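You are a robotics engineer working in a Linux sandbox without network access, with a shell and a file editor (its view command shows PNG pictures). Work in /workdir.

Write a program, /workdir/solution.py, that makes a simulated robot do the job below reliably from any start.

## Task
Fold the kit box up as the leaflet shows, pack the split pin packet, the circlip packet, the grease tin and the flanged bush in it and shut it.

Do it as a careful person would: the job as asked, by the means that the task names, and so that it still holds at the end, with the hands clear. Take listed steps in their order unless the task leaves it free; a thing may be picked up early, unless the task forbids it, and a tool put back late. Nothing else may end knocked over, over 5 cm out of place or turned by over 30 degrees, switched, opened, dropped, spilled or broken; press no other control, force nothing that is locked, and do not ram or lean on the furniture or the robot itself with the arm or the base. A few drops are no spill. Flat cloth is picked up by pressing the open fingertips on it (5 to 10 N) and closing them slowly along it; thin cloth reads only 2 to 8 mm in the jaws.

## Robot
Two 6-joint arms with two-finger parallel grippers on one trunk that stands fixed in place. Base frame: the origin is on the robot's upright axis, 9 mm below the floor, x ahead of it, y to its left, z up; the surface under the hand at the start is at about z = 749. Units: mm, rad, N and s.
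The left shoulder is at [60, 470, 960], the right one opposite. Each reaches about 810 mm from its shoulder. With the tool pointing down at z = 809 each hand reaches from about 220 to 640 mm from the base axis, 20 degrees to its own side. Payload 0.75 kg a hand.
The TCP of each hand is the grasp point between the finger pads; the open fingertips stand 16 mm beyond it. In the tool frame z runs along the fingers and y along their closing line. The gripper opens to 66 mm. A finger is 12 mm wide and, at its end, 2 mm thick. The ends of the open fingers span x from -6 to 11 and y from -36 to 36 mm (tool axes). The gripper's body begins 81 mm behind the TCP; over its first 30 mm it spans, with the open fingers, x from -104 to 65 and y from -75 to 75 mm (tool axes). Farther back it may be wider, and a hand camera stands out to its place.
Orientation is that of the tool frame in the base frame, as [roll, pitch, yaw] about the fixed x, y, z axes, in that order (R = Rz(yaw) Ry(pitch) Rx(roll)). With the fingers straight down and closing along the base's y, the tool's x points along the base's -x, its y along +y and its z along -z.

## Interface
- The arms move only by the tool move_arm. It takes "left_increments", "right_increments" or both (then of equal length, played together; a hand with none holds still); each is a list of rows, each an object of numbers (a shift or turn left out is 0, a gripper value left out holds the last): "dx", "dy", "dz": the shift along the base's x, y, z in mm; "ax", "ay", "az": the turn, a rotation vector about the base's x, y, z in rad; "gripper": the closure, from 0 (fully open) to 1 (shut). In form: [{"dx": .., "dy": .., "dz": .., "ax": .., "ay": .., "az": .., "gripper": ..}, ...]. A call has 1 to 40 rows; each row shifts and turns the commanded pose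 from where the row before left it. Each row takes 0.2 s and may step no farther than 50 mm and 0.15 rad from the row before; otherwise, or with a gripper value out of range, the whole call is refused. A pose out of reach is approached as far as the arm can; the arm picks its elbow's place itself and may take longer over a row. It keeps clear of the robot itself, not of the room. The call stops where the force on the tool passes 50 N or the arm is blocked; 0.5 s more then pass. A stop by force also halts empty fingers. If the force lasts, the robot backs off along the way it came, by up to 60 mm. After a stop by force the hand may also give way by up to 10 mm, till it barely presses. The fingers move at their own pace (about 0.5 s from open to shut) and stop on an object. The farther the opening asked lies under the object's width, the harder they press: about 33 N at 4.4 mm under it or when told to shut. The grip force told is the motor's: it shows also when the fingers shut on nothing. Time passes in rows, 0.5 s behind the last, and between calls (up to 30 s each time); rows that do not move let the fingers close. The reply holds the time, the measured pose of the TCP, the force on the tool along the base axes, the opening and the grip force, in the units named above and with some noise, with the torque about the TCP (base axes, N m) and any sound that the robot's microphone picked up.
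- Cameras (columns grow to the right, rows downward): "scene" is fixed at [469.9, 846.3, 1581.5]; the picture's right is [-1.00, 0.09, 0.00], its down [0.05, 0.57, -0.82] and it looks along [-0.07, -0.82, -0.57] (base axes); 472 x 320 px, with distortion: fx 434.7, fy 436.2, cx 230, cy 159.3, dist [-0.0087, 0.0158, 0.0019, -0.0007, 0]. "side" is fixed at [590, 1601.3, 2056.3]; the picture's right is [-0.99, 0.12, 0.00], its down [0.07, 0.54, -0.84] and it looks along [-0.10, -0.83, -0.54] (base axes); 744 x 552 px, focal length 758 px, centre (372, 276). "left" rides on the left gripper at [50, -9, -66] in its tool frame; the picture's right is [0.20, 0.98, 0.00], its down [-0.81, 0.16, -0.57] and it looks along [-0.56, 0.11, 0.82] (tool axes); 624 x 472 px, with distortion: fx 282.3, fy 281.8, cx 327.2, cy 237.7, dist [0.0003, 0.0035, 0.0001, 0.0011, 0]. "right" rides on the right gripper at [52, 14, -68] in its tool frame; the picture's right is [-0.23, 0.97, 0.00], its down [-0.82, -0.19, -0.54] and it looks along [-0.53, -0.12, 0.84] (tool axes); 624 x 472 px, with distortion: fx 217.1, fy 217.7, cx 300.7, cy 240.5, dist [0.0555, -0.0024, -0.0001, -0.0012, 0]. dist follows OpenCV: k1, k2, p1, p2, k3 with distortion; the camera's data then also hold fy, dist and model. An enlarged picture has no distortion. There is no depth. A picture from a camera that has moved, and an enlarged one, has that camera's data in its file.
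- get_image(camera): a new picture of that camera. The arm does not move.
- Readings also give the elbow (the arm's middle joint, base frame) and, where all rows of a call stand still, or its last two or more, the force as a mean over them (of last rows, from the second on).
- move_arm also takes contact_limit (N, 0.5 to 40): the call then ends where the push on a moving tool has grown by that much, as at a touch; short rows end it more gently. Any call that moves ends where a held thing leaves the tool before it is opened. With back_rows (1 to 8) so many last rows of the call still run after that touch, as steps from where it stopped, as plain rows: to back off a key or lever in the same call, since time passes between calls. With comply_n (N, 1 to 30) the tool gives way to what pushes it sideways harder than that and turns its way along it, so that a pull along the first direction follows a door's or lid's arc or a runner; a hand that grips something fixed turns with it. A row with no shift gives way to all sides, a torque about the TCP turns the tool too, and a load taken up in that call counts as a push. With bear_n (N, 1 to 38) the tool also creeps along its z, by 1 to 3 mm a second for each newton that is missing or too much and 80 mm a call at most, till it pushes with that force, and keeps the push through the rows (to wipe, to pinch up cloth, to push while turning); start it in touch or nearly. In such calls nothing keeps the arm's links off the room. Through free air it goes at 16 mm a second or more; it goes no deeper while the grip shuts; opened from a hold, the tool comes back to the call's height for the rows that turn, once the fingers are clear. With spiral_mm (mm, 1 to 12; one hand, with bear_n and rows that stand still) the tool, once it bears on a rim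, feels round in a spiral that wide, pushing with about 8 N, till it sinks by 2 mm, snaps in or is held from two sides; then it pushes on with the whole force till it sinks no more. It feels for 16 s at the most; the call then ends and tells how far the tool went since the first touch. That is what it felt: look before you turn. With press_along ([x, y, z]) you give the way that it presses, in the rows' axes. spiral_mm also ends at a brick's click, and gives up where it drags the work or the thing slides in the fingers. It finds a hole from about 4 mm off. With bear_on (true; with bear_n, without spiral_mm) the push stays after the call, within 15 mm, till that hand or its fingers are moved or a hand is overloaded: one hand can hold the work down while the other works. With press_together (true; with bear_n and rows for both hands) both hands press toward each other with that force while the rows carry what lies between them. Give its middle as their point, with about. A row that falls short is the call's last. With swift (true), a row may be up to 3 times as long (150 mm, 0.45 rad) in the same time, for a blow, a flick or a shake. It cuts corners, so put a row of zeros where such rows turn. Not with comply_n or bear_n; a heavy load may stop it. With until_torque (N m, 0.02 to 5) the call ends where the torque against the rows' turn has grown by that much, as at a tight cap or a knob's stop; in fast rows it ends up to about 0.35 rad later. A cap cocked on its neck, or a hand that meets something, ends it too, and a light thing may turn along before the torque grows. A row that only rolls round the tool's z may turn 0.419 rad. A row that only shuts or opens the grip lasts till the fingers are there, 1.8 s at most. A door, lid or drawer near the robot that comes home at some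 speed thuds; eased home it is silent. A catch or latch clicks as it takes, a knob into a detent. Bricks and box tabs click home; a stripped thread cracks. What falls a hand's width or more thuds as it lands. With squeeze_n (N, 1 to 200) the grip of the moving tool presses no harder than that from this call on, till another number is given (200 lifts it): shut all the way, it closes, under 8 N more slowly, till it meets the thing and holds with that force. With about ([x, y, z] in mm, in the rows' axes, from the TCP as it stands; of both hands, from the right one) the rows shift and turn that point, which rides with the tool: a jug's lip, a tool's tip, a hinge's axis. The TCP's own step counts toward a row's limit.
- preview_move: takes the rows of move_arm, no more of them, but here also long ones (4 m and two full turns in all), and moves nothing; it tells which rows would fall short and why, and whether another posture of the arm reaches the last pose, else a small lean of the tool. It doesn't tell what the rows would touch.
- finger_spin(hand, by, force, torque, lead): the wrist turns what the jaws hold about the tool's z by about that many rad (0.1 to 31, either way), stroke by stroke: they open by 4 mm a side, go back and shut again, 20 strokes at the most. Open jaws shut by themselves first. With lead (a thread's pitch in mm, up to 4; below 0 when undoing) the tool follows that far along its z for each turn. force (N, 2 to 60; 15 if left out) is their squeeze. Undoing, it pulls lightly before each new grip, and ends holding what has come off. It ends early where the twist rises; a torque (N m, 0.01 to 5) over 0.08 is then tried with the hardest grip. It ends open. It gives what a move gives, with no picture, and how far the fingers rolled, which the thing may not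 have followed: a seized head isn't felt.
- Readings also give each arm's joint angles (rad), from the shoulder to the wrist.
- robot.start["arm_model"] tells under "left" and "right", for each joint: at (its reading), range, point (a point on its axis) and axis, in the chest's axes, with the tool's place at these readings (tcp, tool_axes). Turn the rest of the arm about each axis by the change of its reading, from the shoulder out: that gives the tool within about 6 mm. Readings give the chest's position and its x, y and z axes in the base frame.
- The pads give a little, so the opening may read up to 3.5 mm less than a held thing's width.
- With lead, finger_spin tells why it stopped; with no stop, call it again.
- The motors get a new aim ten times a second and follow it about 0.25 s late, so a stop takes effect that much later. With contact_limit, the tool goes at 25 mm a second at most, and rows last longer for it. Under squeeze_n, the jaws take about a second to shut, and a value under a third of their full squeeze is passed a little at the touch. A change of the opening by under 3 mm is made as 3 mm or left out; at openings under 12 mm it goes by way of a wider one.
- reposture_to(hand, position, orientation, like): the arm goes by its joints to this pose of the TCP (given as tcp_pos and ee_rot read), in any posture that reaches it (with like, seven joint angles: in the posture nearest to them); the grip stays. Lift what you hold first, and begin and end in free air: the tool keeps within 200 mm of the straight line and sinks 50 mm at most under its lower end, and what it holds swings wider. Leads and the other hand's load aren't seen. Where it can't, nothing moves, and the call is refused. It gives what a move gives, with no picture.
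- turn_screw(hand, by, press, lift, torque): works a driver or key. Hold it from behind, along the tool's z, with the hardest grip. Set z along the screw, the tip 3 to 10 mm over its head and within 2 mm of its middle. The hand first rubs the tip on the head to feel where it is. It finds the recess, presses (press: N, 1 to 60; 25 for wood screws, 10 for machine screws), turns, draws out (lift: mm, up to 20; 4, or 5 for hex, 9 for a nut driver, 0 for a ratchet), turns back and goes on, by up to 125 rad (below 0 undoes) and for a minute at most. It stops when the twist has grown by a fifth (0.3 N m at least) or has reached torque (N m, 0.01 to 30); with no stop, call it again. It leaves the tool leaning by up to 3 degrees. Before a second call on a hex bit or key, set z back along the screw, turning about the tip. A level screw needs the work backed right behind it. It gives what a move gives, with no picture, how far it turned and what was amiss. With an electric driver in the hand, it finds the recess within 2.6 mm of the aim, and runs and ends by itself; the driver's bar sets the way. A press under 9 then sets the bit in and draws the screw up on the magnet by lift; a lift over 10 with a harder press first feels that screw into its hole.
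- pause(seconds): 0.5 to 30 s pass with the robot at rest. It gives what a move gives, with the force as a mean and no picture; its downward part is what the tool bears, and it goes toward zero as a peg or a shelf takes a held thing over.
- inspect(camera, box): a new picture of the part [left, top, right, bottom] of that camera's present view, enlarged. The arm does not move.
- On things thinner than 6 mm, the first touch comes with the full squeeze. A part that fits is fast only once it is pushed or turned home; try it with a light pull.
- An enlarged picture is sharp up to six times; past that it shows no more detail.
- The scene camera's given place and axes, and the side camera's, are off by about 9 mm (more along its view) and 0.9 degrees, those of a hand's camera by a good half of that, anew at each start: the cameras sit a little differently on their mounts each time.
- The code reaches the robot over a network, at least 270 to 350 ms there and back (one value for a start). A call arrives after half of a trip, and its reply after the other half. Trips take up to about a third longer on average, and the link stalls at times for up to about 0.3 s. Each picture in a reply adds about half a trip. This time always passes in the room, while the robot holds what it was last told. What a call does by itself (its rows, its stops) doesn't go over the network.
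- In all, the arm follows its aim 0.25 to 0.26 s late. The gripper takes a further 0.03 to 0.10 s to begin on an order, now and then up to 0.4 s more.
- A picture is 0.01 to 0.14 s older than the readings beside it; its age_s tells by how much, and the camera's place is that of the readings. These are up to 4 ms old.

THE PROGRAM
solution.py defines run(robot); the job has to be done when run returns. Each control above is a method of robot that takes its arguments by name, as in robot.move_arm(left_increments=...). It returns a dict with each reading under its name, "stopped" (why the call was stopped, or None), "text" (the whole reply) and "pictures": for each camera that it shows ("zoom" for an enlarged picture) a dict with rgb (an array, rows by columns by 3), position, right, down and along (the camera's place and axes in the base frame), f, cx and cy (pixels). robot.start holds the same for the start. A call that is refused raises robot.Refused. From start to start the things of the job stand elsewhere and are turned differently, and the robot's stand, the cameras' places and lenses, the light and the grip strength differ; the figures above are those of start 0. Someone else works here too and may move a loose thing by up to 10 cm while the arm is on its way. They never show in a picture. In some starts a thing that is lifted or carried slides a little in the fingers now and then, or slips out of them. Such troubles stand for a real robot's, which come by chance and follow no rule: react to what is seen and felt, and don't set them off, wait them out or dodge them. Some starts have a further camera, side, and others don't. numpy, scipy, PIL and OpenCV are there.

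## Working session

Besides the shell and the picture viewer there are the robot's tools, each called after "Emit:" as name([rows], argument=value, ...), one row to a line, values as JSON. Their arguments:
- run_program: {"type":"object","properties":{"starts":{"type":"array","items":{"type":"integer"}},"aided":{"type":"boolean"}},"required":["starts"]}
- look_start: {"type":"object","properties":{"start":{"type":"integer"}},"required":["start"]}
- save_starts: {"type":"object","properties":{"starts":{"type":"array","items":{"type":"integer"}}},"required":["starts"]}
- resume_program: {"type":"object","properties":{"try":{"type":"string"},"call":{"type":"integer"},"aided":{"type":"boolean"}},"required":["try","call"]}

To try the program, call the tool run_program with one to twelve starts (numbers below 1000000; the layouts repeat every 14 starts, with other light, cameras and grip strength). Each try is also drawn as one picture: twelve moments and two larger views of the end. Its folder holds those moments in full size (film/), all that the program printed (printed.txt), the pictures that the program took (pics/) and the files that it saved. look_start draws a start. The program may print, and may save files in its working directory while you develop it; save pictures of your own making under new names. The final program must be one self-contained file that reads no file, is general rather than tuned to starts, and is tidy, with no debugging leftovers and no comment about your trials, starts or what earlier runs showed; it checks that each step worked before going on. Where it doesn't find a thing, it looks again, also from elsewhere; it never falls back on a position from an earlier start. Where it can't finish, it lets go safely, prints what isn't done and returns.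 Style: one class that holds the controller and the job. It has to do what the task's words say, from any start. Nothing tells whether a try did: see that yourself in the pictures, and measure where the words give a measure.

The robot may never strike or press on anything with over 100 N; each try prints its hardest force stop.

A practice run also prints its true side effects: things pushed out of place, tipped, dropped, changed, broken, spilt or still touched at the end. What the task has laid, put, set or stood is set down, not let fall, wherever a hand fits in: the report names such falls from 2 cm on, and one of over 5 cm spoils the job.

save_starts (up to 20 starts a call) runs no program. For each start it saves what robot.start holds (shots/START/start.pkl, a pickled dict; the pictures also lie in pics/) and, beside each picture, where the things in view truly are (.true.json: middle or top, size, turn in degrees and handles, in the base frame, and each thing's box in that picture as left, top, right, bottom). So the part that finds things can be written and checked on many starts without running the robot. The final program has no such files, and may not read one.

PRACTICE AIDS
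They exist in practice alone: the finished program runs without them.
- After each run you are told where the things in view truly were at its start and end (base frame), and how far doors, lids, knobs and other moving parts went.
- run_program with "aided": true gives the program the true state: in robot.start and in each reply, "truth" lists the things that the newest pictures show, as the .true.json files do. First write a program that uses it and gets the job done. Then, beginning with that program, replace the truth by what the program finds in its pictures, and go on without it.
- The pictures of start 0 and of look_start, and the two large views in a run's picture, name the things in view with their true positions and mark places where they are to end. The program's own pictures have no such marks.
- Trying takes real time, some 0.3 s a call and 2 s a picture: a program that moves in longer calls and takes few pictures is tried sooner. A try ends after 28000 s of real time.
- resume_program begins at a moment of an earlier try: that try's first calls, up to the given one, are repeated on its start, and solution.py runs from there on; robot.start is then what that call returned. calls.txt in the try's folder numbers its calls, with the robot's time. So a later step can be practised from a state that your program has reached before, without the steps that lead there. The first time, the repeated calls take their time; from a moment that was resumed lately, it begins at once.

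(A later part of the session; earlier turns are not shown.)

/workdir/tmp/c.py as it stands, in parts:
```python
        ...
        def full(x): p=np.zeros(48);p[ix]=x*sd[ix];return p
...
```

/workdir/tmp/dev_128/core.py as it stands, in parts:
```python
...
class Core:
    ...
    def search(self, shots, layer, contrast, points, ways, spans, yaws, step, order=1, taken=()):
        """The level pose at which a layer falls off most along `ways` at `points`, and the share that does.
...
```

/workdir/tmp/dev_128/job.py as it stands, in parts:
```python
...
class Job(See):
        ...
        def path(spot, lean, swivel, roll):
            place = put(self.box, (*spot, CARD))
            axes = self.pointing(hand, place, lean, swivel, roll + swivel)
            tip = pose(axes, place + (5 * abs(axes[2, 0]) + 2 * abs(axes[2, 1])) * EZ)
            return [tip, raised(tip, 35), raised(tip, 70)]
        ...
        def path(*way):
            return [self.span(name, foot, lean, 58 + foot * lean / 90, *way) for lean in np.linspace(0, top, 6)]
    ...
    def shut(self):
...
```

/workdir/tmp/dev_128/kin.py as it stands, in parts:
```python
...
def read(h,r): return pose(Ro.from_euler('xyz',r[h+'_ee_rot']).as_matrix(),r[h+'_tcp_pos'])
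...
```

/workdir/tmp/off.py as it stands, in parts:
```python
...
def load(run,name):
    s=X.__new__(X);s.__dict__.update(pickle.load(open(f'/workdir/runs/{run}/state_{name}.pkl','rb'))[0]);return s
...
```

```bash
cd /workdir; awk '/^STEP 11/{p=1} p' runs/128_start335/full.txt | cut -c1-200 | awk '/^STEP 13/{q=1} /^STEP 17/{q=0} !q' | head -150
```

```text
STEP 11 fold the left wing t=1084 call 485
   choose r (1, 14, 0) 18
[489] down: box[0 0 0] y0 t0 | r [-109.2 201.8 0.6] e[-0.5 0.8 -1.2] F[ 0 0 10] w65 g1
[491] caught: box[-1 0 0] y0 t0 | r [-108.6 202.3 0.6] e[ 0.1 1.3 -1.2] F[ 0 -1 26] w59 g8
[492] raised: box[0 1 0] y0 t0 Lw=6 | r [-108.3 202.1 2.8] e[ 0.5 1.1 -1.3] F[-12 4 20] w58 g10
[493] prised: box[4 0 0] y0 t0 Lw=23 | r [-104.6 200.7 8.3] e[ 2. -0.3 -2.1] F[-12 4 19] w57 g9
[494] prised: box[5 0 0] y0 t0 Lw=7 | r [-96.3 200.2 8.7] e[ 8.5 -0.8 -4.9] F[-6 2 23] w42 g0
[495] prised: box[5 0 0] y0 t0 | r [-94.6 199.6 14.1] e[ 5.8 -1.4 -5.1] F[-7 2 22] w41 g0
[502] look 0.59: box[0 0 0] y-0 t0
STEP 11 fold the left wing t=1126 call 502
   choose r (1, 14, 0) 18
[508] down: box[0 0 0] y-0 t0 | r [-109.7 203. 0.8] e[-0.9 2. -1.1] F[0 0 9] w66 g0
[510] caught: box[ 0 -1 0] y-0 t0 | r [-108.6 203.7 0.6] e[ 0.2 2.7 -1.3] F[ 0 -1 23] w58 g6
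[511] raised: box[0 0 0] y1 t0 Lw=12 | r [-107.8 203.2 2.6] e[ 1. 2.2 -1.5] F[-15 4 24] w57 g10
[512] prised: box[3 0 0] y1 t0 Lw=29 | r [-104.6 202.4 7.9] e[ 1.9 1.4 -2.5] F[-17 4 26] w56 g9
[513] prised: box[5 0 0] y1 t0 Lw=39 | r [-102.2 202.2 11.5] e[ 2.7 1.2 -2.2] F[-16 4 22] w54 g10
[514] prised: box[6 0 0] y1 t0 Lw=59 | r [-97.9 201.7 16.9] e[ 2.6 0.7 -2.3] F[-8 1 22] w50 g6
[521] look 0.62: box[ 0 -1 0] y-0 t0 Lw=28
   choose r (1, 14, 0, 0) 18
[527] pinched: box[-1 -1 2] y-0 t1 Lw=89 | r [-99. 199.7 29.9] e[-2.5 -1.3 1.2] F[-5 3 -1] w2 g33
[528] bent: box[4 0 0] y1 t0 Lw=137 | r [-79.1 200.7 19.7] e[-2.4 -0.3 -0.1] F[-1 1 2] w2 g33
[535] look 0.56: box[0 0 0] y-0 t0 Lw=78
   choose r (1, 14, 0) 18
[538] stood: box[0 0 0] y-0 t0 Lw=79 | r [-78.8 199.4 12.6] e[ 3.2 -1.6 -2.4] F[ 2 -1 18] w65 g0
[541] flat: box[0 0 0] y-0 t0 Lw=172 | r [-59.9 199.4 3.8] e[ 1.1 -1.6 -0.3] F[ 5 -5 19] w20 g0
[547] look 0.60: box[-1 0 0] y-0 t0 Lw=101
STEP 12 raise the back wall t=1230 call 547
   choose l ((-100, -20, 50.7), 45, -10, -90) 10
  out of reach left
   choose r (-1, 0, 0) 18
[557] down: box[-1 0 0] y-0 t0 | r [ 1.4 263.7 -0.2] e[ 1.4 -1.6 -2. ] F[ 0 -1 12] w66 g0
[559] caught: box[-1 0 0] y-0 t0 | r [ 1.7 265.2 0.1] e[ 1.7 -0. -1.7] F[-1 2 22] w58 g6
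[560] raised: box[-1 0 0] y-0 t0 flap=6 | r [ 1.7 265. 1.9] e[ 1.7 -0.2 -2.2] F[-4 12 18] w58 g9
[561] prised: box[-1 0 0] y-0 t0 flap=3 | r [ 1.8 256.1 5.6] e[ 1.8 -6.9 -4.7] F[ 3 3 25] w39 g0
[562] prised: box[-1 0 0] y-0 t0 | r [ 2.1 255.2 8.3] e[ 2.1 -6.1 -5.3] F[-3 9 19] w38 g0
[563] prised: box[-1 0 0] y-0 t0 | r [ 1.5 253. 13.3] e[ 1.5 -3.8 -5.8] F[-2 6 27] w37 g0
[572] look 0.55: box[0 0 0] y-0 t0
STEP 12 raise the back wall t=1282 call 572
   choose l ((-100, -20, 50.7), 45, -10, -90) 10
  out of reach left
   choose r (-1, -25, -1) 18
[590] undercut: box[-9 -6 0] y-0 t0 back=5 flap=6 lid=5 | r [-31.3 250. 42.8] e[ -6.3 -11.2 -2.1] F[ 1 -1 1] w66 g1
[591] undercut: box[-8 -7 0] y-0 t0 flap=37 lid=0 | r [-20.6 245.2 1.2] e[ 4.4 3.9 -1.8] F[-2 10 14] w66 g1
[598] look 0.52: box[ 1 -1 0] y-0 t0 back=0 flap=16
STEP 12 raise the back wall t=1328 call 598
   move to [ 278. -224.] -105 [-9, (2, 12)]
   choose r (('side', -1), 0, 1, 0) 18
raise the back wall: a move was stopped in row 1 (right hand): the force on the tool passed its limit at 50 N
[617] look 0.52: box[ 0 -1 0] y-0 t0
   choose r (0, 0) 18
[634] review: box[-1 -1 0] y-0 t0
STEP 12 raise the back wall t=1390 call 634
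   choose l ((-100, -20, 50.7), 45, -20, -90) 13
   choose r (1, 0, -1) 18
[653] undercut: box[ 0 -1 0] y-0 t0 flap=20 lid=5 | r [ -7.9 247.3 45.6] e[ -7.9 -13.9 0.7] F[ 3 -3 0] w66 g0
[654] undercut: box[ 0 -5 0] y-2 t0 flap=46 lid=0 | r [ 8.7 243.9 1.6] e[ 8.7 2.6 -1.4] F[ 2 7 14] w66 g0
[661] look 0.48: box[ 0 -1 0] y-1 t0 flap=21
   choose r (-1, 50, -10, 10) 18
[669] pinched: box[ 0 -1 0] y-1 t0 flap=75 | r [ 47.8 262.3 32. ] e[-2.2 3.5 1.9] F[-1 2 2] w2 g34
[670] bent: box[ 0 -1 0] y0 t0 flap=94 | r [ 47.4 250.7 33.3] e[-2.6 0.6 3.1] F[ 0 2 -1] w2 g33
[671] back: box[0 0 0] y0 t0 flap=50 | r [ 47.8 275.2 25.5] e[-2.2 3.6 -1.1] F[ 3 -6 7] w3 g32
[672] back: box[-1 0 1] y0 t1 back=11 flap=48 lid=7 | r [ 44.1 261.5 82.7] e[-5.9 2.8 -2.6] F[-4 2 -3] w2 g33
[673] back: box[1 0 4] y0 t2 back=22 flap=44 lid=18 | r [ 40.6 222.3 144.5] e[-9.4 4.7 -1.9] F[-4 2 -4] w2 g33
[674] back: box[ 3 -5 11] y-3 t6 Lbe=81 back=27 flap=39 lid=36 | r [ 37.9 162.4 189.9] e[-12.1 2.2 2.1] F[-6 2 -2] w2 g34
[675] back: box[ 3 -5 10] y-3 t6 Lbe=84 flap=31 lid=50 | r [ 33.9 93.8 207.8] e[-16.1 -4.5 1.7] F[-7 2 -3] w2 g33
[676] back: box[ 4 -5 8] y-3 t5 Lbe=87 | r [ 33.6 26. 204.1] e[-16.4 -5.9 0.5] F[-6 2 0] w2 g33
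[686] look 0.57: box[ 0 -1 0] y0 t0 Lbe=81 back=23 flap=41
STEP 17 shut the lid t=1724 call 802
   move to [ 338. -236.] -130 [-99, (4, 10)]
   choose r ('front', -40, 1, -30) 18
[809] carried: box[-4 39 0] y-9 t0 inner=97 | r [-53.3 -23. 30.5] e[-0.7 -2.9 1. ] F[ 5 -1 1] w9 g20
[814] look 0.54: box[0 0 0] y-0 t0 top=82
   choose l ((-65, -63, 53), 60, 20, 90) 10
   choose r (75, 30, 10, 0) 18
[825] lid: box[ 9 -11 0] y-8 t0 Lbe=138 Ls=92 Lw=104 Rw=103 lid=64 | r [ 71.4 9.6 130.5] e[-3.6 19.5 12.1] F[ 7 12 13] w0 g9 | l [-66.6 -53.4 50.1] e[-2.7 -0.3 -3.6] F[-5 -8 16] w0 g7
[831] look 0.41 BAD flap 66/42 BAD lid 52/64: box[1 1 0] y0 t0 Rbe=146 Rs=92 Rw=107
   choose l (-60, 35, 10) 16
[836] tuck: box[1 1 0] y0 t0 Lw=114 Rbe=136 Rw=112 flap=52 | l [-60.9 -34.5 132. ] e[-0.9 -0.9 0.6] F[2 7 1] w46 g0
   choose r (1,) 18
[844] stop: box[18 5 0] y-5 t0 Lbe=84 Lw=101 back=-0 flap=97 lid=54 | r [-61. 104.3 4.4] e[-1. 23.3 3.9] F[-3 13 21] w66 g0 | l [-60.2 -34.6 134.5] e[-0.2 -1. 3.1] F[1 4 0] w46 g0
[845] tuck: box[ 18 -18 0] y-5 t0 | l [-66.9 -40.6 111.3] e[-6.9 0.1 -4.3] F[-1 -6 0] w43 g0
[846] tuck: box[ 18 -18 0] y-5 t0 | l [-77.2 -37.1 99.2] e[-17.2 5.5 -2.3] F[-1 0 2] w35 g0
[847] tuck: box[ 18 -18 0] y-5 t0 | l [-80.2 -36.8 88.1] e[-20.2 7.1 -0.5] F[0 0 1] w32 g0
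[848] tuck: box[ 18 -18 0] y-5 t0 | l [-77.2 -41.5 62.3] e[-17.2 4.7 -4.8] F[ 0 -1 1] w35 g0
[849] eased: box[ 18 -18 0] y-5 t0 | l [-60.9 -51.1 57.2] e[-0.9 -2.8 -9.8] F[ 2 6 -2] w35 g0
[850] left: box[ 18 -18 0] y-5 t0 flap=94 | l [-60.9 -51.1 57.3] e[-0.9 -2.8 -9.7] F[ 2 6 -1] w35 g0
   choose r (70, 10, 90) 16
[856] over: box[ 18 -18 0] y-5 t0 Rbe=86 back=12 | r [ 72. -36.1 74.8] e[ 2. -1.1 -0.2] F[0 0 2] w0 g26 | l [-60.9 -51. 57.4] e[-0.9 -2.8 -9.6] F[ 2 7 -2] w35 g0
[858] gone: box[ 16 -20 0] y-4 t0 | r [ 72. -36.1 74.8] e[ 2. -1.1 -0.2] F[ 0 -1 2] w0 g26
[859] shut: box[ 16 -20 0] y-4 t0 | r [ 74.2 -34.9 53.2] e[ 4.2 0.1 -0.3] F[0 1 2] w0 g25
[861] shut: box[ 16 -20 0] y-4 t0 | r [ 74.3 -34.9 53.1] e[ 4.3 0.1 -0.4] F[ 0 -1 1] w0 g26
[873] look 0.55: box[0 0 0] y-0 t0
   choose r (0, 0) 18
[889] review: box[ 0 -2 0] y-0 t0 Rw=99 flap=57 lid=32
STEP 17 shut the lid t=1915 call 889
   move to [ 338. -236.] -140 [-99, (4, 10)]
   choose r (('side', -1), 0, 1, 0) 18
[895] carried: box[-27 16 0] y1 t0 Ls=90 | r [-128.3 17. 29.4] e[-0.5 0.4 -0.1] F[ 4 -1 0] w2 g20
[900] look 0.58: box[0 0 0] y0 t0
   choose l ((-55, -63, 53), 60, 20, 90) 10
   choose r (75, 30, 10, 45) 18
[913] lid: box[ 10 -13 0] y-10 t0 Rbe=129 Rw=101 lid=63 | r [ 69.2 12.8 127.6] e[-5.8 22.8 9.2] F[13 13 18] w0 g16 | l [-58.2 -53.3 49.9] e[-2.4 -0.3 -3.8] F[-2 -6 14] w0 g0
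[919] look 0.45 BAD flap 65/57: box[0 2 0] y-0 t0 Rbe=101 back=62
   choose l (-60, 55, 10) 16
[926] tuck: box[0 2 0] y-0 t0 Rbe=94 lid=61 | l [-59. -43.7 129.8] e[ 1. -3.5 -7. ] F[-1 6 -3] w48 g0
   choose r (1,) 18
[934] stop: box[ 0 -5 0] y1 t0 Rbe=86 back=-0 lid=49 | r [-62.7 87.6 2.5] e[-2.7 6.6 2. ] F[ 4 6 28] w66 g0 | l [-58.9 -43.9 129.8] e[ 1.1 -3.7 -7. ] F[-1 5 -2] w48 g0
[935] tuck: box[ 0 -11 0] y1 t0 | l [-58.4 -51.2 107.6] e[ 1.6 -4.5 -12. ] F[ 1 -4 1] w39 g0
[936] tuck: box[ 0 -11 0] y1 t0 | l [-55.6 -48. 100.4] e[ 4.4 -0.1 -4. ] F[0 0 2] w32 g0
[937] tuck: box[ 0 -11 0] y1 t0 | l [-54.5 -48.3 87.1] e[ 5.5 0.7 -3.6] F[-1 0 2] w29 g0
[938] tuck: box[ 0 -11 0] y1 t0 | l [-54.2 -52.7 65.3] e[ 5.8 -0.1 -3. ] F[-1 0 1] w29 g0
[939] eased: box[ 0 -11 0] y1 t0 | l [-59.2 -57.4 62.7] e[ 0.8 -2.8 -5.6] F[-1 6 -2] w28 g0
[940] left: box[ 0 -11 0] y1 t0 Lw=104 back=2 lid=44 | l [-59.1 -57.5 62.8] e[ 0.9 -2.9 -5.5] F[-1 4 -1] w28 g0
   choose r (40, 10, 45) 18
[944] over: box[ 0 -11 0] y1 t0 back=10 | r [ 39.8 -34.2 74.4] e[-0.2 0.8 -0.6] F[0 1 1] w0 g24 | l [-59.1 -57.5 62.8] e[ 0.9 -2.9 -5.5] F[ 0 4 -1] w28 g0
[946] gone: box[ -1 -13 0] y2 t0 | r [ 40. -34.1 74.3] e[-0. 0.9 -0.7] F[ 0 -1 2] w0 g25
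[947] shut: box[ -1 -13 0] y2 t0 | r [ 40.9 -33.6 52. ] e[ 0.9 1.4 -1.5] F[-1 -1 2] w0 g24
[949] shut: box[ -1 -13 0] y2 t0 | r [ 40.9 -33.6 52. ] e[ 0.9 1.4 -1.5] F[ 0 -1 2] w0 g24
[961] look 0.59: box[0 0 0] y0 t0
   choose r (0, 0) 18
[975] review: box[-1 -2 0] y0 t0 Lw=101 Rw=99 flap=59 lid=32
STEP 17 shut the lid t=2111 call 975
   move to [ 326. -212.] -170 [-99, (6, 9)]
   choose r (('side', -1), 0, -1, 0) 18
[980] carried: box[-26 11 0] y-8 t0 | r [-126.6 26.6 29.4] e[-0.1 2.2 -0.1] F[4 2 0] w2 g20
[985] look 0.63: box[0 0 0] y-0 t0
   choose l ((-55, -63, 53), 60, -20, 90) 11
   choose r (75, 30, 10, 0) 18
[995] lid: box[ 8 -34 0] y-23 t0 Lw=103 Rbe=121 Rw=102 lid=63 | r [ 71.6 -11.8 120.1] e[-3.4 -1.8 1.8] F[ 0 -1 -1] w0 g5 | l [-66.5 -57.5 50.3] e[-12. -4.5 -3.4] F[ 0 -6 14] w0 g13
[1001] look 0.38: box[0 0 0] y-0 t0 Rbe=111 back=63
   choose l (-60, 55, -10) 3
[1005] tuck: box[0 0 0] y-0 t0 Rbe=101 | l [-59.9 -41.4 141.5] e[ 0.1 -0.6 3.7] F[-4 4 -1] w47 g0
   choose r (1,) 18
[1013] stop: box[-16 -20 7] y-5 t4 Lw=101 back=4 flap=118 lid=55 | r [-63. 82.4 3.9] e[-3. 1.4 3.4] F[ 3 8 39] w66 g0 | l [-60. -41.6 141.5] e[ 0. -0.7 3.7] F[-5 3 -1] w47 g0
[1014] tuck: box[-16 -21 7] y-5 t4 | l [-48. -37.6 117.8] e[12. 9.1 -1.8] F[0 0 1] w41 g0
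[1015] tuck: box[-16 -21 7] y-5 t4 | l [-29.3 -23.7 102.8] e[30.7 24.1 -1.6] F[1 0 1] w32 g0
[1016] tuck: box[-16 -21 7] y-5 t4 | l [-26.3 -21.1 91. ] e[33.7 27.9 0.4] F[0 0 0] w29 g0
[1017] tuck: box[-16 -21 7] y-5 t4 | l [-32.7 -29.3 69.6] e[27.3 23.3 1.3] F[ 1 -1 3] w28 g0
[1018] eased: box[-16 -21 7] y-5 t4 | l [-47.5 -43. 72.1] e[12.5 11.6 3.8] F[-2 6 1] w28 g0
[1019] left: box[-21 -24 8] y-7 t4 Lw=111 lid=50 | l [-56.8 -51.7 72.4] e[3.2 3. 4.1] F[-4 4 0] w28 g0
   choose r (70, 10, 45) 18
[1025] over: box[-21 -23 9] y-8 t4 Rbe=86 Rw=99 | r [ 69.3 -35.3 75.2] e[-0.7 -0.3 0.2] F[ 0 -1 1] w0 g26 | l [-59.4 -54. 72.2] e[0.6 0.6 3.9] F[-3 2 1] w28 g0
[1027] gone: box[-21 -24 9] y-7 t4 back=15 | r [ 69.5 -34.4 73. ] e[-0.5 0.6 -2. ] F[1 1 0] w0 g26
[1028] shut: box[-24 -25 7] y-6 t6 back=19 | r [ 69.4 -34.9 53.9] e[-0.6 0.1 0.4] F[-1 1 4] w0 g26
[1030] shut: box[-24 -25 7] y-5 t6 | r [ 69.5 -34.9 53.7] e[-0.5 0.1 0.2] F[ 0 -1 4] w0 g26
[1042] look 0.29: box[ 0 -5 7] y-0 t6
   choose r (0, 0) 18
[1058] review BADPOSE [-1.7 -8. ] -1.4 BAD flap 67/81 BAD lid 43/34 BAD back 0/18: box[2 5 7] y2 t6 Lw=100 flap=81 lid=34
STEP 17 shut the lid t=2296 call 1058
   move to [ 338. -236.] -135 [-99, (11, 9)]
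```

```bash
cd /workdir; awk '/^STEP 13/{p=1} p' runs/128_start331/full.txt | cut -c1-260 | head -150
```

```text
STEP 13 pack part 1 of 4 t=1171 call 516
   choose l (10, 0) 18
   tray [533.   73.3] 0.73
   choose l (10, 60) 18
   scan 0.73 [(array([474.,  69.]), array([37., 39.]), True, 'tray'), (array([530., 126.]), array([48., 51.]), True, 'tray'), (array([534.,  -9.]), array([48., 56.]), False, 'tray'), (array([612.,  46.]), array([46., 73.]), False, 'tray')]
   choose l (210, 0, 0, -10) 18
   choose l ((1, 0), 0.0, 0, -15) 5
   choose r (90, 0, 0, 40) 11
   choose r ((1, 0), 0.0, 0, 40) 18
   part [474.1  69.1] [33. 36.]
   choose r (90, 0, 0, 40) 11
   choose r ((1, 0), 0.0, 0, 40) 18
[546] grip: box[0 0 0] y0 t0 | r [-242.9 -91.8 16.7] e[-4. 0.7 1.9] F[2 1 5] w30 g10
[553] look 0.53: box[ 1 -1 0] y-0 t0 Rbe=85
[555] laid: box[ 1 -1 0] y-0 t0 | r [ 1.2 -22.7 15.6] e[1.2 0.3 1.3] F[3 0 7] w30 g11
   choose r (0, 0) 18
   seen [  4.  -18.5   3. ] [34. 37.]
STEP 14 pack part 2 of 4 t=1262 call 565
   move to [ 338. -104.] -145 [2, (1, 1), (1, -99), (1, 0), (1, 2), (2, -99), (2, 2), (2, 4)]
   choose r ('front', 0, 1, 0) 18
[572] carried: box[-27 -24 1] y-0 t0 | r [-26.5 -92.4 29.5] e[1.3 0.7 0. ] F[2 1 0] w9 g20
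[577] look 0.50: box[0 0 0] y-0 t0
   choose l (0, 0, 0, 15) 18
   choose l ((0, 0), 180.0, 0, 25) 4
   part [530.3 124.3] [48.8 48.8]
   choose l (0, 0, 0, 15) 18
   choose l ((0, 0), 180.0, 0, 25) 4
[589] grip: box[0 0 0] y-0 t0 | l [-289.7 -83.1 6.9] e[-0.1 -1.3 -1.6] F[ 1 -3 2] w48 g10
[596] look 0.58: box[0 0 0] y-0 t0
[598] laid: box[0 0 0] y-0 t0 | l [-0.6 31.3 9.2] e[-0.6 -0.7 -3. ] F[-1 -6 2] w48 g10
   seen [-0. 32.  3.] [48.1 48.1]
STEP 15 pack part 3 of 4 t=1329 call 602
   choose l (180, -12, 10, 35) 2
   choose l ((3, -9), 177.0, 10, 35) 0
   choose r (180, 0, 0, 30) 8
   choose r ((2, -9), 186.0, 0, 30) 4
   part [534.3  -8.2] [46.4 57.2]
   choose r (180, 0, 0, 30) 8
   choose r ((2, -9), 186.0, 0, 30) 4
[618] grip: box[0 0 0] y-0 t0 | r [-221.1 28.2 9. ] e[-2.5 -1.5 0.5] F[3 2 2] w44 g8
[625] look 0.48: box[1 0 0] y-0 t0
[627] laid: box[1 0 0] y-0 t0 | r [-53.7 -3.5 8.5] e[0.3 0.5 0.5] F[4 2 5] w44 g8
   seen [-54.7  -3.3   3. ] [47.2 48.5]
STEP 16 pack part 4 of 4 t=1390 call 631
   choose r (0, -1, 45) 0
[640] grip: box[-1 0 0] y-0 t0 | r [-288.9 26.7 13. ] e[ 0.5 -2.2 -0.5] F[2 1 0] w43 g9
[641] drawn: box[57 14 0] y-14 t0 Lbe=88 Ls=92 | r [-216.6 61.4 16.5] e[-7.2 29. 3. ] F[-9 7 -1] w43 g9
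STEP 16 pack part 4 of 4 t=1428 call 643
   choose l (10, 60) 18
   tray [533.   70.8] 0.71
   scan 0.71 [(array([570., -19.]), array([40., 72.]), False, 'tray')]
   choose r (180, 0, 0, 40) 10
   choose r ((3, -9), 6.0, 0, 20) 7
   part [570.  -18.9] [41. 74.]
   choose r (180, 0, 0, 40) 10
   choose r ((3, -9), 6.0, 0, 20) 7
[671] grip: box[64 25 0] y-21 t0 back=35 | r [-243.5 59.5 19.8] e[-2. 1. 2.9] F[3 1 2] w42 g8
[678] look 0.57: box[-1 0 0] y-0 t0
[680] laid: box[-2 -3 0] y-0 t0 | r [51.8 -7.4 35.9] e[-2.2 -3.4 7.7] F[ 1 3 19] w43 g8
   choose r (0, 0) 18
pack part 4 of 4: the part is not seen in the box
[699] look 0.60: box[0 1 0] y0 t0
   choose r (0, 0) 18
[712] review: box[0 0 0] y0 t0
STEP 16 pack part 4 of 4 t=1550 call 712
   choose l (15, -60) 18
   tray [537.   69.3] 0.78
   choose l (15, 0) 18
   choose r (5, -60) 16
   choose r (0, -60) 18
   choose r (0, -60) 18
   choose r (0, 0) 18
   choose r (0, 60) 18
   scan 0.78 [(array([ 243., -165.]), array([41., 74.]), False, 'heap')]
   choose l (0, -12, -5, -20) 3
   choose l ((3, 9), -9.0, -15, -30) 1
   choose r (0, 0, -5, 15) 10
   choose r ((3, -9), 0.0, -5, 15) 5
   part [ 242.5 -165.2] [41. 74.]
   choose r (0, 0, -5, 15) 10
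   choose r ((3, -9), 0.0, -5, 15) 5
[758] grip: box[2 0 0] y0 t0 | r [57. -6.7 25.6] e[-0.2 -0.4 1.4] F[-1 0 5] w44 g9
[767] look 0.60: box[0 0 0] y0 t0
[769] laid: box[-7 -8 0] y0 t0 | r [ 47.8 -12.1 24.2] e[-6.2 -8.1 16.2] F[ 6 6 34] w43 g8
[775] laid: box[-4 -5 0] y0 t0 | r [53.9 -6.5 25.6] e[-0.9 0.1 1.4] F[1 1 5] w43 g9
pack part 4 of 4: the part did not go into the box
[786] look 0.59: box[0 1 0] y-0 t0
   choose r (0, 0) 18
[801] review: box[0 0 0] y-0 t0
STEP 16 pack part 4 of 4 t=1697 call 801
   choose l (10, 0) 18
   tray [534.5  69.3] 0.73
   choose l (10, 60) 18
   choose r (5, 0) 18
   choose r (0, 0) 18
   choose r (0, 0) 18
   choose r (0, 60) 18
   choose r (0, -60) 18
   scan 0.73 [(array([ 248., -170.]), array([41., 74.]), False, 'heap')]
   choose l (180, 0, 10, 25) 7
   choose l ((3, -9), 186.0, 10, 20) 1
   choose r (180, 0, 5, 0) 11
   choose r ((3, 0), 180.0, 5, 0) 6
   part [ 248.4 -170.3] [41. 74.]
   choose r (180, 0, 5, 0) 11
   choose r ((3, 0), 180.0, 5, 0) 6
[850] grip: box[0 0 0] y-0 t0 | r [55.4 4. 24.2] e[ 0.6 0.1 -0.6] F[-1 0 4] w44 g9
[857] look 0.54: box[-1 1 0] y-0 t0
[859] laid: box[-6 -5 0] y1 t0 | r [48.2 -1.9 23. ] e[-5.8 -6.9 15. ] F[ 4 5 32] w43 g8
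[864] laid: box[-3 -2 0] y1 t0 | r [55.5 3.8 24.5] e[ 1.5 -0.3 -0.3] F[1 2 5] w43 g8
pack part 4 of 4: the part did not go into the box
[875] look 0.59: box[0 1 0] y0 t0
   choose r (0, 0) 18
[886] review: box[0 0 0] y0 t0
STEP 16 pack part 4 of 4 t=1842 call 886
   choose l (10, 60) 18
   tray [534.5  69.3] 0.76
   choose l (10, -60) 18
   choose r (10, 60) 18
   choose r (0, 60) 18
   choose r (0, 60) 18
   choose r (0, -60) 18
   choose r (0, 0) 18
   scan 0.76 [(array([ 251., -169.]), array([41., 74.]), False, 'heap')]
   choose l (180, 0, 5, 25) 4
   choose l ((3, 0), 174.0, 10, 25) 1
   choose r (0, 0, -5, 5) 11
   choose r ((3, 0), 6.0, -5, 5) 6
   part [ 250.6 -168.8] [41. 74.]
   choose r (0, 0, -5, 5) 11
   choose r ((3, 0), 6.0, -5, 5) 6
[931] grip: box[0 0 0] y0 t0 | r [58.5 5.9 24.4] e[ 0.4 0.4 -0.4] F[0 1 4] w44 g9
[939] look 0.60: box[0 1 0] y0 t0
[941] laid: box[-6 -5 0] y0 t0 | r [49.7 -1.2 23.4] e[-4.3 -6.2 15.4] F[ 8 5 34] w43 g8
[948] laid: box[-3 -3 0] y0 t0 | r [58.3 6.6 25.1] e[0.7 1. 0.3] F[ 0 -1 1] w43 g9
pack part 4 of 4: the part did not go into the box
[959] look 0.57: box[0 0 0] y-0 t0
   choose r (0, 0) 18
[975] review: box[0 0 0] y-0 t0
STEP 16 pack part 4 of 4 t=1993 call 975
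   choose l (10, -60) 18
   tray [534.5  69.3] 0.76
   choose l (10, 0) 18
   choose r (10, -60) 18
   choose r (0, -60) 18
   choose r (0, -60) 18
   choose r (0, 0) 18
   choose r (0, 60) 18
   scan 0.76 [(array([ 279., -187.]), array([41., 74.]), False, 'heap')]
   choose l (0, -12, 0, -40) 9
```

View /workdir/runs/128_start331/film.png

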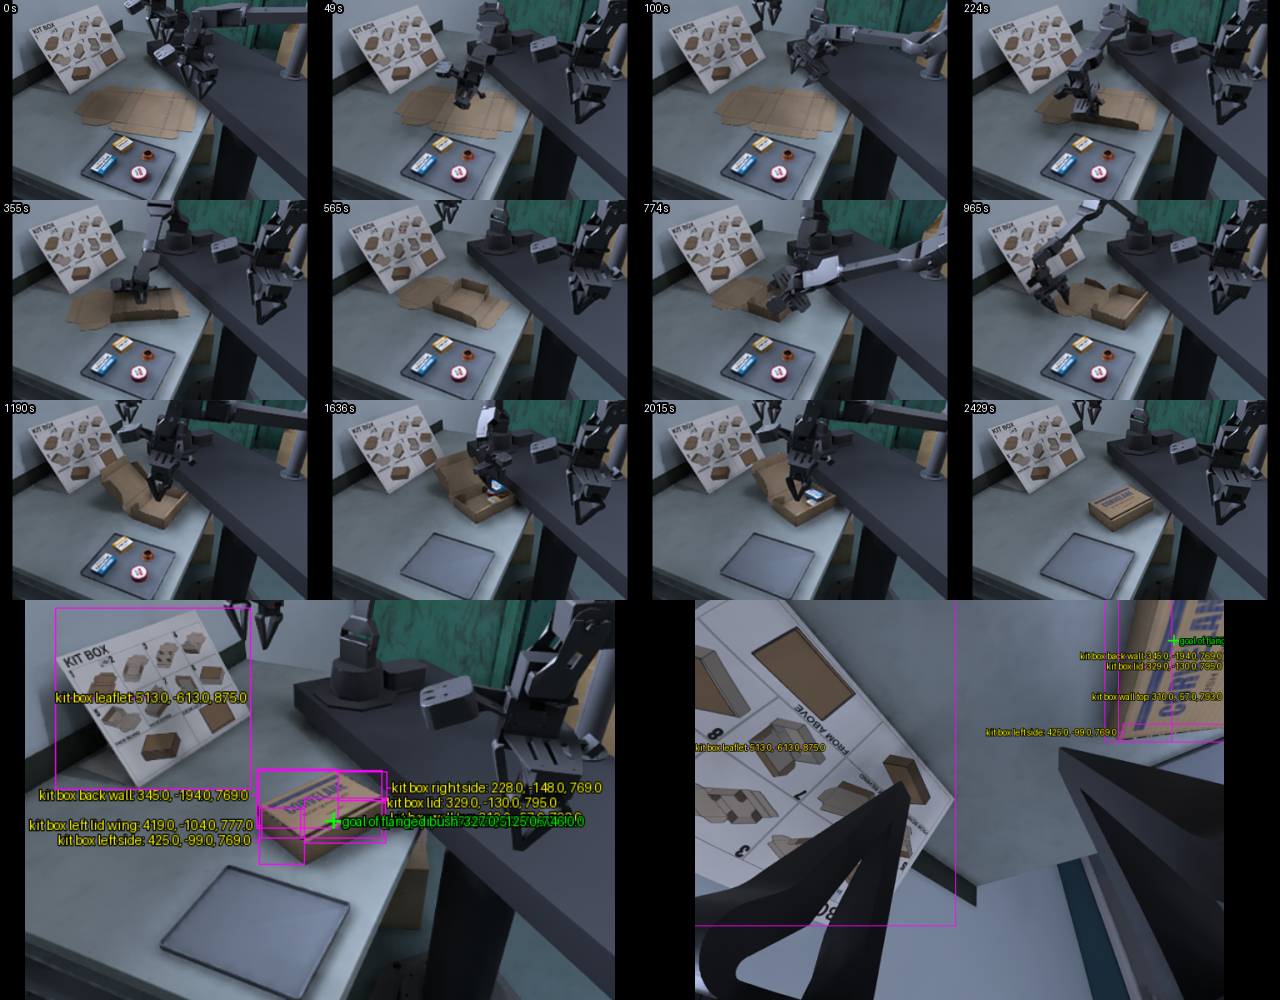

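```bash
cd /workdir
cat > tmp/st1.py <<'E'
import sys;sys.path[:0]=['/workdir/dev']
from dbg import *
import re
class Refused(Exception): pass
for f in sorted(glob.glob('runs/1[012]*_start*/full.txt')):
    t=open(f).read();run=f.split('/')[1];o=''
    for m in re.finditer(r'STEP \d+ shut.* call (\d+)',t):
        try: d=pickle.load(open(f'runs/{run}/state_{m[1]}.pkl','rb'))[0]
        except Exception as e: continue
        o+=' (%.0f %.0f %.0f)'%tuple(d['fold'][k] for k in('back','lid','flap'))
        k=re.search(r'\] lid: .*\n\[(\d+)\] look (\S+)( BAD.*?:)?',t[m.end():])
        if k:
            F=pickle.load(open(f'runs/{run}/log_{int(k[1]):04d}_look.pkl','rb'))['F']
            o+='->%s %s %s'%(F.get('back'),F.get('lid'),k[3] or '')
    if o: print(run,o[:230])
E
python tmp/st1.py; sed -n 598,612p runs/128_start335/calls.txt | cut -c1-200; sed -n 547,553p runs/128_start335/calls.txt | cut -c1-200
```

```text
100_start224  (40 0 39)->None 50.3  BAD Rbe 82/90:
100_start225  (33 13 40)->None 51.2 
100_start227  (37 7 43)->None 51.1 
100_start228  (35 11 38)->None 50.0 
100_start230  (34 13 38)->None 52.3 
100_start233  (34 13 41)->None 49.8 
100_start234  (37 9 42)->None 50.6 
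100_start235  (40 -0 44)->None 52.0 
100_start236  (35 12 42)->None 50.1  BAD Rbe 115/90:
101_start224  (40 0 39)->None 50.7  BAD Rbe 81/90:
101_start229  (24 13 36)->None 50.6  BADPOSE [-7.2 -0.9] -0.1 BAD flap 36/46:
101_start231  (40 0 43)->None 50.9 
101_start233  (28 16 39)->None 50.5 
101_start237  (39 0 46)->None 50.4 
101_start238  (37 8 38)->None 50.3 
101_start241  (32 12 40)->None 51.6 
101_start245  (41 0 39)->None 50.4 
101_start247  (34 12 39)->None 51.9  BAD flap -0/43:
101_start249  (34 11 40)->None 50.9 
101_start251  (36 13 38) (43 28 47) (43 29 46) (43 29 47) (43 29 46) (44 28 46) (43 29 48)
109_start239  (33 14 40)->None 52.2 
109_start252  (40 0 44)->None 50.1  BAD Rbe 97/90:
109_start253  (33 14 39)->None 50.7 
109_start254  (39 0 41)->None 49.2 
109_start255  (38 8 43)->None 50.7 
109_start256  (34 12 37)->None 49.4 
109_start257  (35 11 39)->None 49.8 
109_start258  (37 9 39)->None 52.6 
109_start259  (29 12 44)->None 51.4 
109_start260  (35 10 39)->None 51.9  BAD flap 31/43 BAD Rbe 96/90:
109_start262  (40 0 41)->None 49.9 
112_start237  (39 0 42) (39 0 42) (37 0 46)
115_start266  (34 14 38)->None 51.6 
115_start268  (34 13 37)->None 51.5 
115_start270  (40 0 42)->None 48.9 
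115_start274  (35 12 38)->None 52.1 
115_start275  (37 7 39)->None 50.8 
115_start276  (40 4 40)->None 50.9 
115_start285  (36 10 38)->None 50.5 
115_start286  (36 15 37)->None 53.1 
116_start293  (33 14 46)->None 52.5 
116_start294  (37 5 39)->None 50.3 
116_start295  (34 11 39)->None 51.1 
116_start296  (37 6 40)->None 51.1 
116_start297  (33 12 39)->None 51.2  BAD flap 15/43:
116_start298  (35 12 39)->None 50.0 
116_start299  (40 0 41)->None 50.3 
116_start300  (38 0 43)->None 51.3 
116_start301  (40 0 60)->None 51.4  BAD flap 33/45:
116_start302  (36 12 39)->None 51.8 
116_start303  (35 13 38)->None 50.9 
116_start305  (36 10 38)->None 52.0  BAD flap 34/42:
118_start307  (35 15 38)->None 51.5 
118_start315  (35 14 42)->None 51.7 
118_start316  (35 12 40)->None 51.3 
118_start317  (35 11 39)->None 50.9 
128_start318  (36 9 46)->None 51.3 
128_start320  (37 6 39)->None 49.9 
128_start322  (33 13 37)->None 49.9 
128_start330  (35 13 37)->None 52.8 
128_start331  (34 -0 41)->None 50.2  (87 86 87)
128_start332  (40 0 39)->None 50.9 
128_start333  (35 10 40)->None 50.6 
128_start334  (36 10 42)->None 50.4 
128_start335  (23 24 37)->None 64.3  BAD flap 66/42 BAD lid 52/64: (12 32 56)->62.1 62.0  BAD flap 65/57: (10 32 59)->62.9 62.2  (0 43 67)->64.9 59.5  (64 41 -0)->64.9 59.5  (14 59 83)->None None  (12 58 84)->None None  (13 58 83)
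128_start336  (37 7 39)->None 49.7 
128_start337  (34 14 38)->None 50.8  (87 85 79)
598 1329.5 s get_image
599 1340.2 s move_arm
600 1341.6 s move_arm
601 1342.7 s move_arm
602 1343.8 s move_arm
603 1344.9 s move_arm
604 1349.6 s move_arm
605 1351.4 s move_arm
606 1352.5 s move_arm
607 1353.5 s move_arm
608 1355.0 s move_arm
609 1356.5 s move_arm
610 1358.0 s move_arm
611 1360.6 s move_arm
612 1362.2 s move_arm
547 1230.9 s get_image
548 1235.8 s move_arm
549 1237.2 s move_arm
550 1238.2 s move_arm
551 1244.2 s move_arm
552 1246.3 s move_arm
553 1247.7 s move_arm
```

```bash
cd /workdir; cat tmp/rf.py; cat tmp/drv_res.py; grep -h "\] lid:" runs/1[12]*_start*/full.txt | sed 's/.*| r \[[^]]*\] //; s/ w.*//' | tr '\n' ';' | cut -c1-2500
```

```text
from ev import *
import time
def one(f):
    s,d=prep(f);t=time.time()
    if 'review' in f:
        try: See.refit(s,d['shots']);sh=s.refine(d['shots'],dict.fromkeys(CREASES,.5),(2,))
        except RuntimeError: sh=-1
    else: sh=s.fit(d['shots'],list(d['expect']))
    e=None if d['B'] is None else s.apart(d['B'],s.box)
    return f.split('runs/')[1][:-4]+' %.2f e%.0f t%.0f '%(sh,e or 0,time.time()-t)+' '.join(f"{short(k)} {s.fold[k]:.0f}/{v:.0f}" for k,v in d['F'].items() if abs(s.fold[k]-v)>6 and k not in s.fast)
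if __name__=='__main__':
    with Pool(2) as p: print(*p.map(one,sys.argv[1:],1),sep='\n')
import sys,os;sys.path[:0]=['/workdir/dev']
from dbg import *
@guarded
def run(robot):
    s=X.restore(robot,'118_start307','332');s.now=robot.start;s.faults=(RuntimeError,ValueError,robot.Refused)
    s.most=3;s.last=10;s.told={}
    for h in HANDS: s.resume(h);s.width[h]=s.now[h+'_gripper_width']
    for h in HANDS: s.move(h,raised(s.wanted(h),5));s.settle(h)
    s.glance();B,F=s.fine_box(s.T);print(F);s.box=s.off@B;s.fold.update(job.PINCHED)
    s.review();s.go()
import job
e[-1.6 -1. 0. ] F[3 3 0];e[-0.6 0.4 0.1] F[3 3 0];e[ 1.3 3.6 -0.6] F[3 4 1];e[ 0.5 -0.4 -0.6] F[2 3 1];e[-0.5 1.7 0.7] F[3 3 1];e[-0.8 0.1 0.4] F[1 1 2];e[0.8 0.2 0.9] F[1 4 1];e[-1.7 -1.9 -1.6] F[0 1 2];e[-0.4 0.1 -0.5] F[0 2 2];e[ 0.8 3.2 -1.3] F[1 4 1];e[0.8 0.6 0.3] F[-1 2 2];e[ 0.2 0.3 -0.3] F[2 3 2];e[-0.7 2.9 -0.5] F[3 4 0];e[1.6 2.5 0.3] F[3 4 0];e[ 0.4 0.7 -1.1] F[2 2 1];e[-1.8 0.4 1. ] F[0 2 2];e[-0.5 0.8 -0.2] F[0 3 2];e[-1.3 0.9 0.4] F[3 3 1];e[-1.9 -0.6 1. ] F[2 2 1];e[ 0.7 1.9 -0.5] F[2 3 0];e[-0.4 1.9 -0.2] F[0 2 2];e[-0.5 0.4 0. ] F[0 2 3];e[-1.5 0.7 -0.8] F[2 4 1];e[-0.2 0.4 -0.5] F[3 3 1];e[-0.9 -1.3 0.2] F[0 2 1];e[-0.9 3.1 -0.6] F[4 3 0];e[-0.4 1. 0.7] F[-1 2 1];e[ 1.2 0.1 -0.7] F[2 3 1];e[-1.9 -0.6 0.4] F[1 4 0];e[ 1.8 1.9 -2.6] F[0 1 2];e[-1.5 0.5 1.1] F[1 3 0];e[ 0.4 4.2 -1.7] F[2 4 0];e[-3.6 19.5 12.1] F[ 7 12 13];e[-5.8 22.8 9.2] F[13 13 18];e[-3.4 -1.8 1.8] F[ 0 -1 -1];e[2.8 1.4 1. ] F[2 3 1];e[ 4.7 -2.7 -0.7] F[ 0 0 -2];e[-1. -3.3 2.4] F[-1 0 -2];e[0.6 0.6 0.6] F[2 2 1];e[ 0.6 2.8 -0.9] F[-1 2 1];
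```

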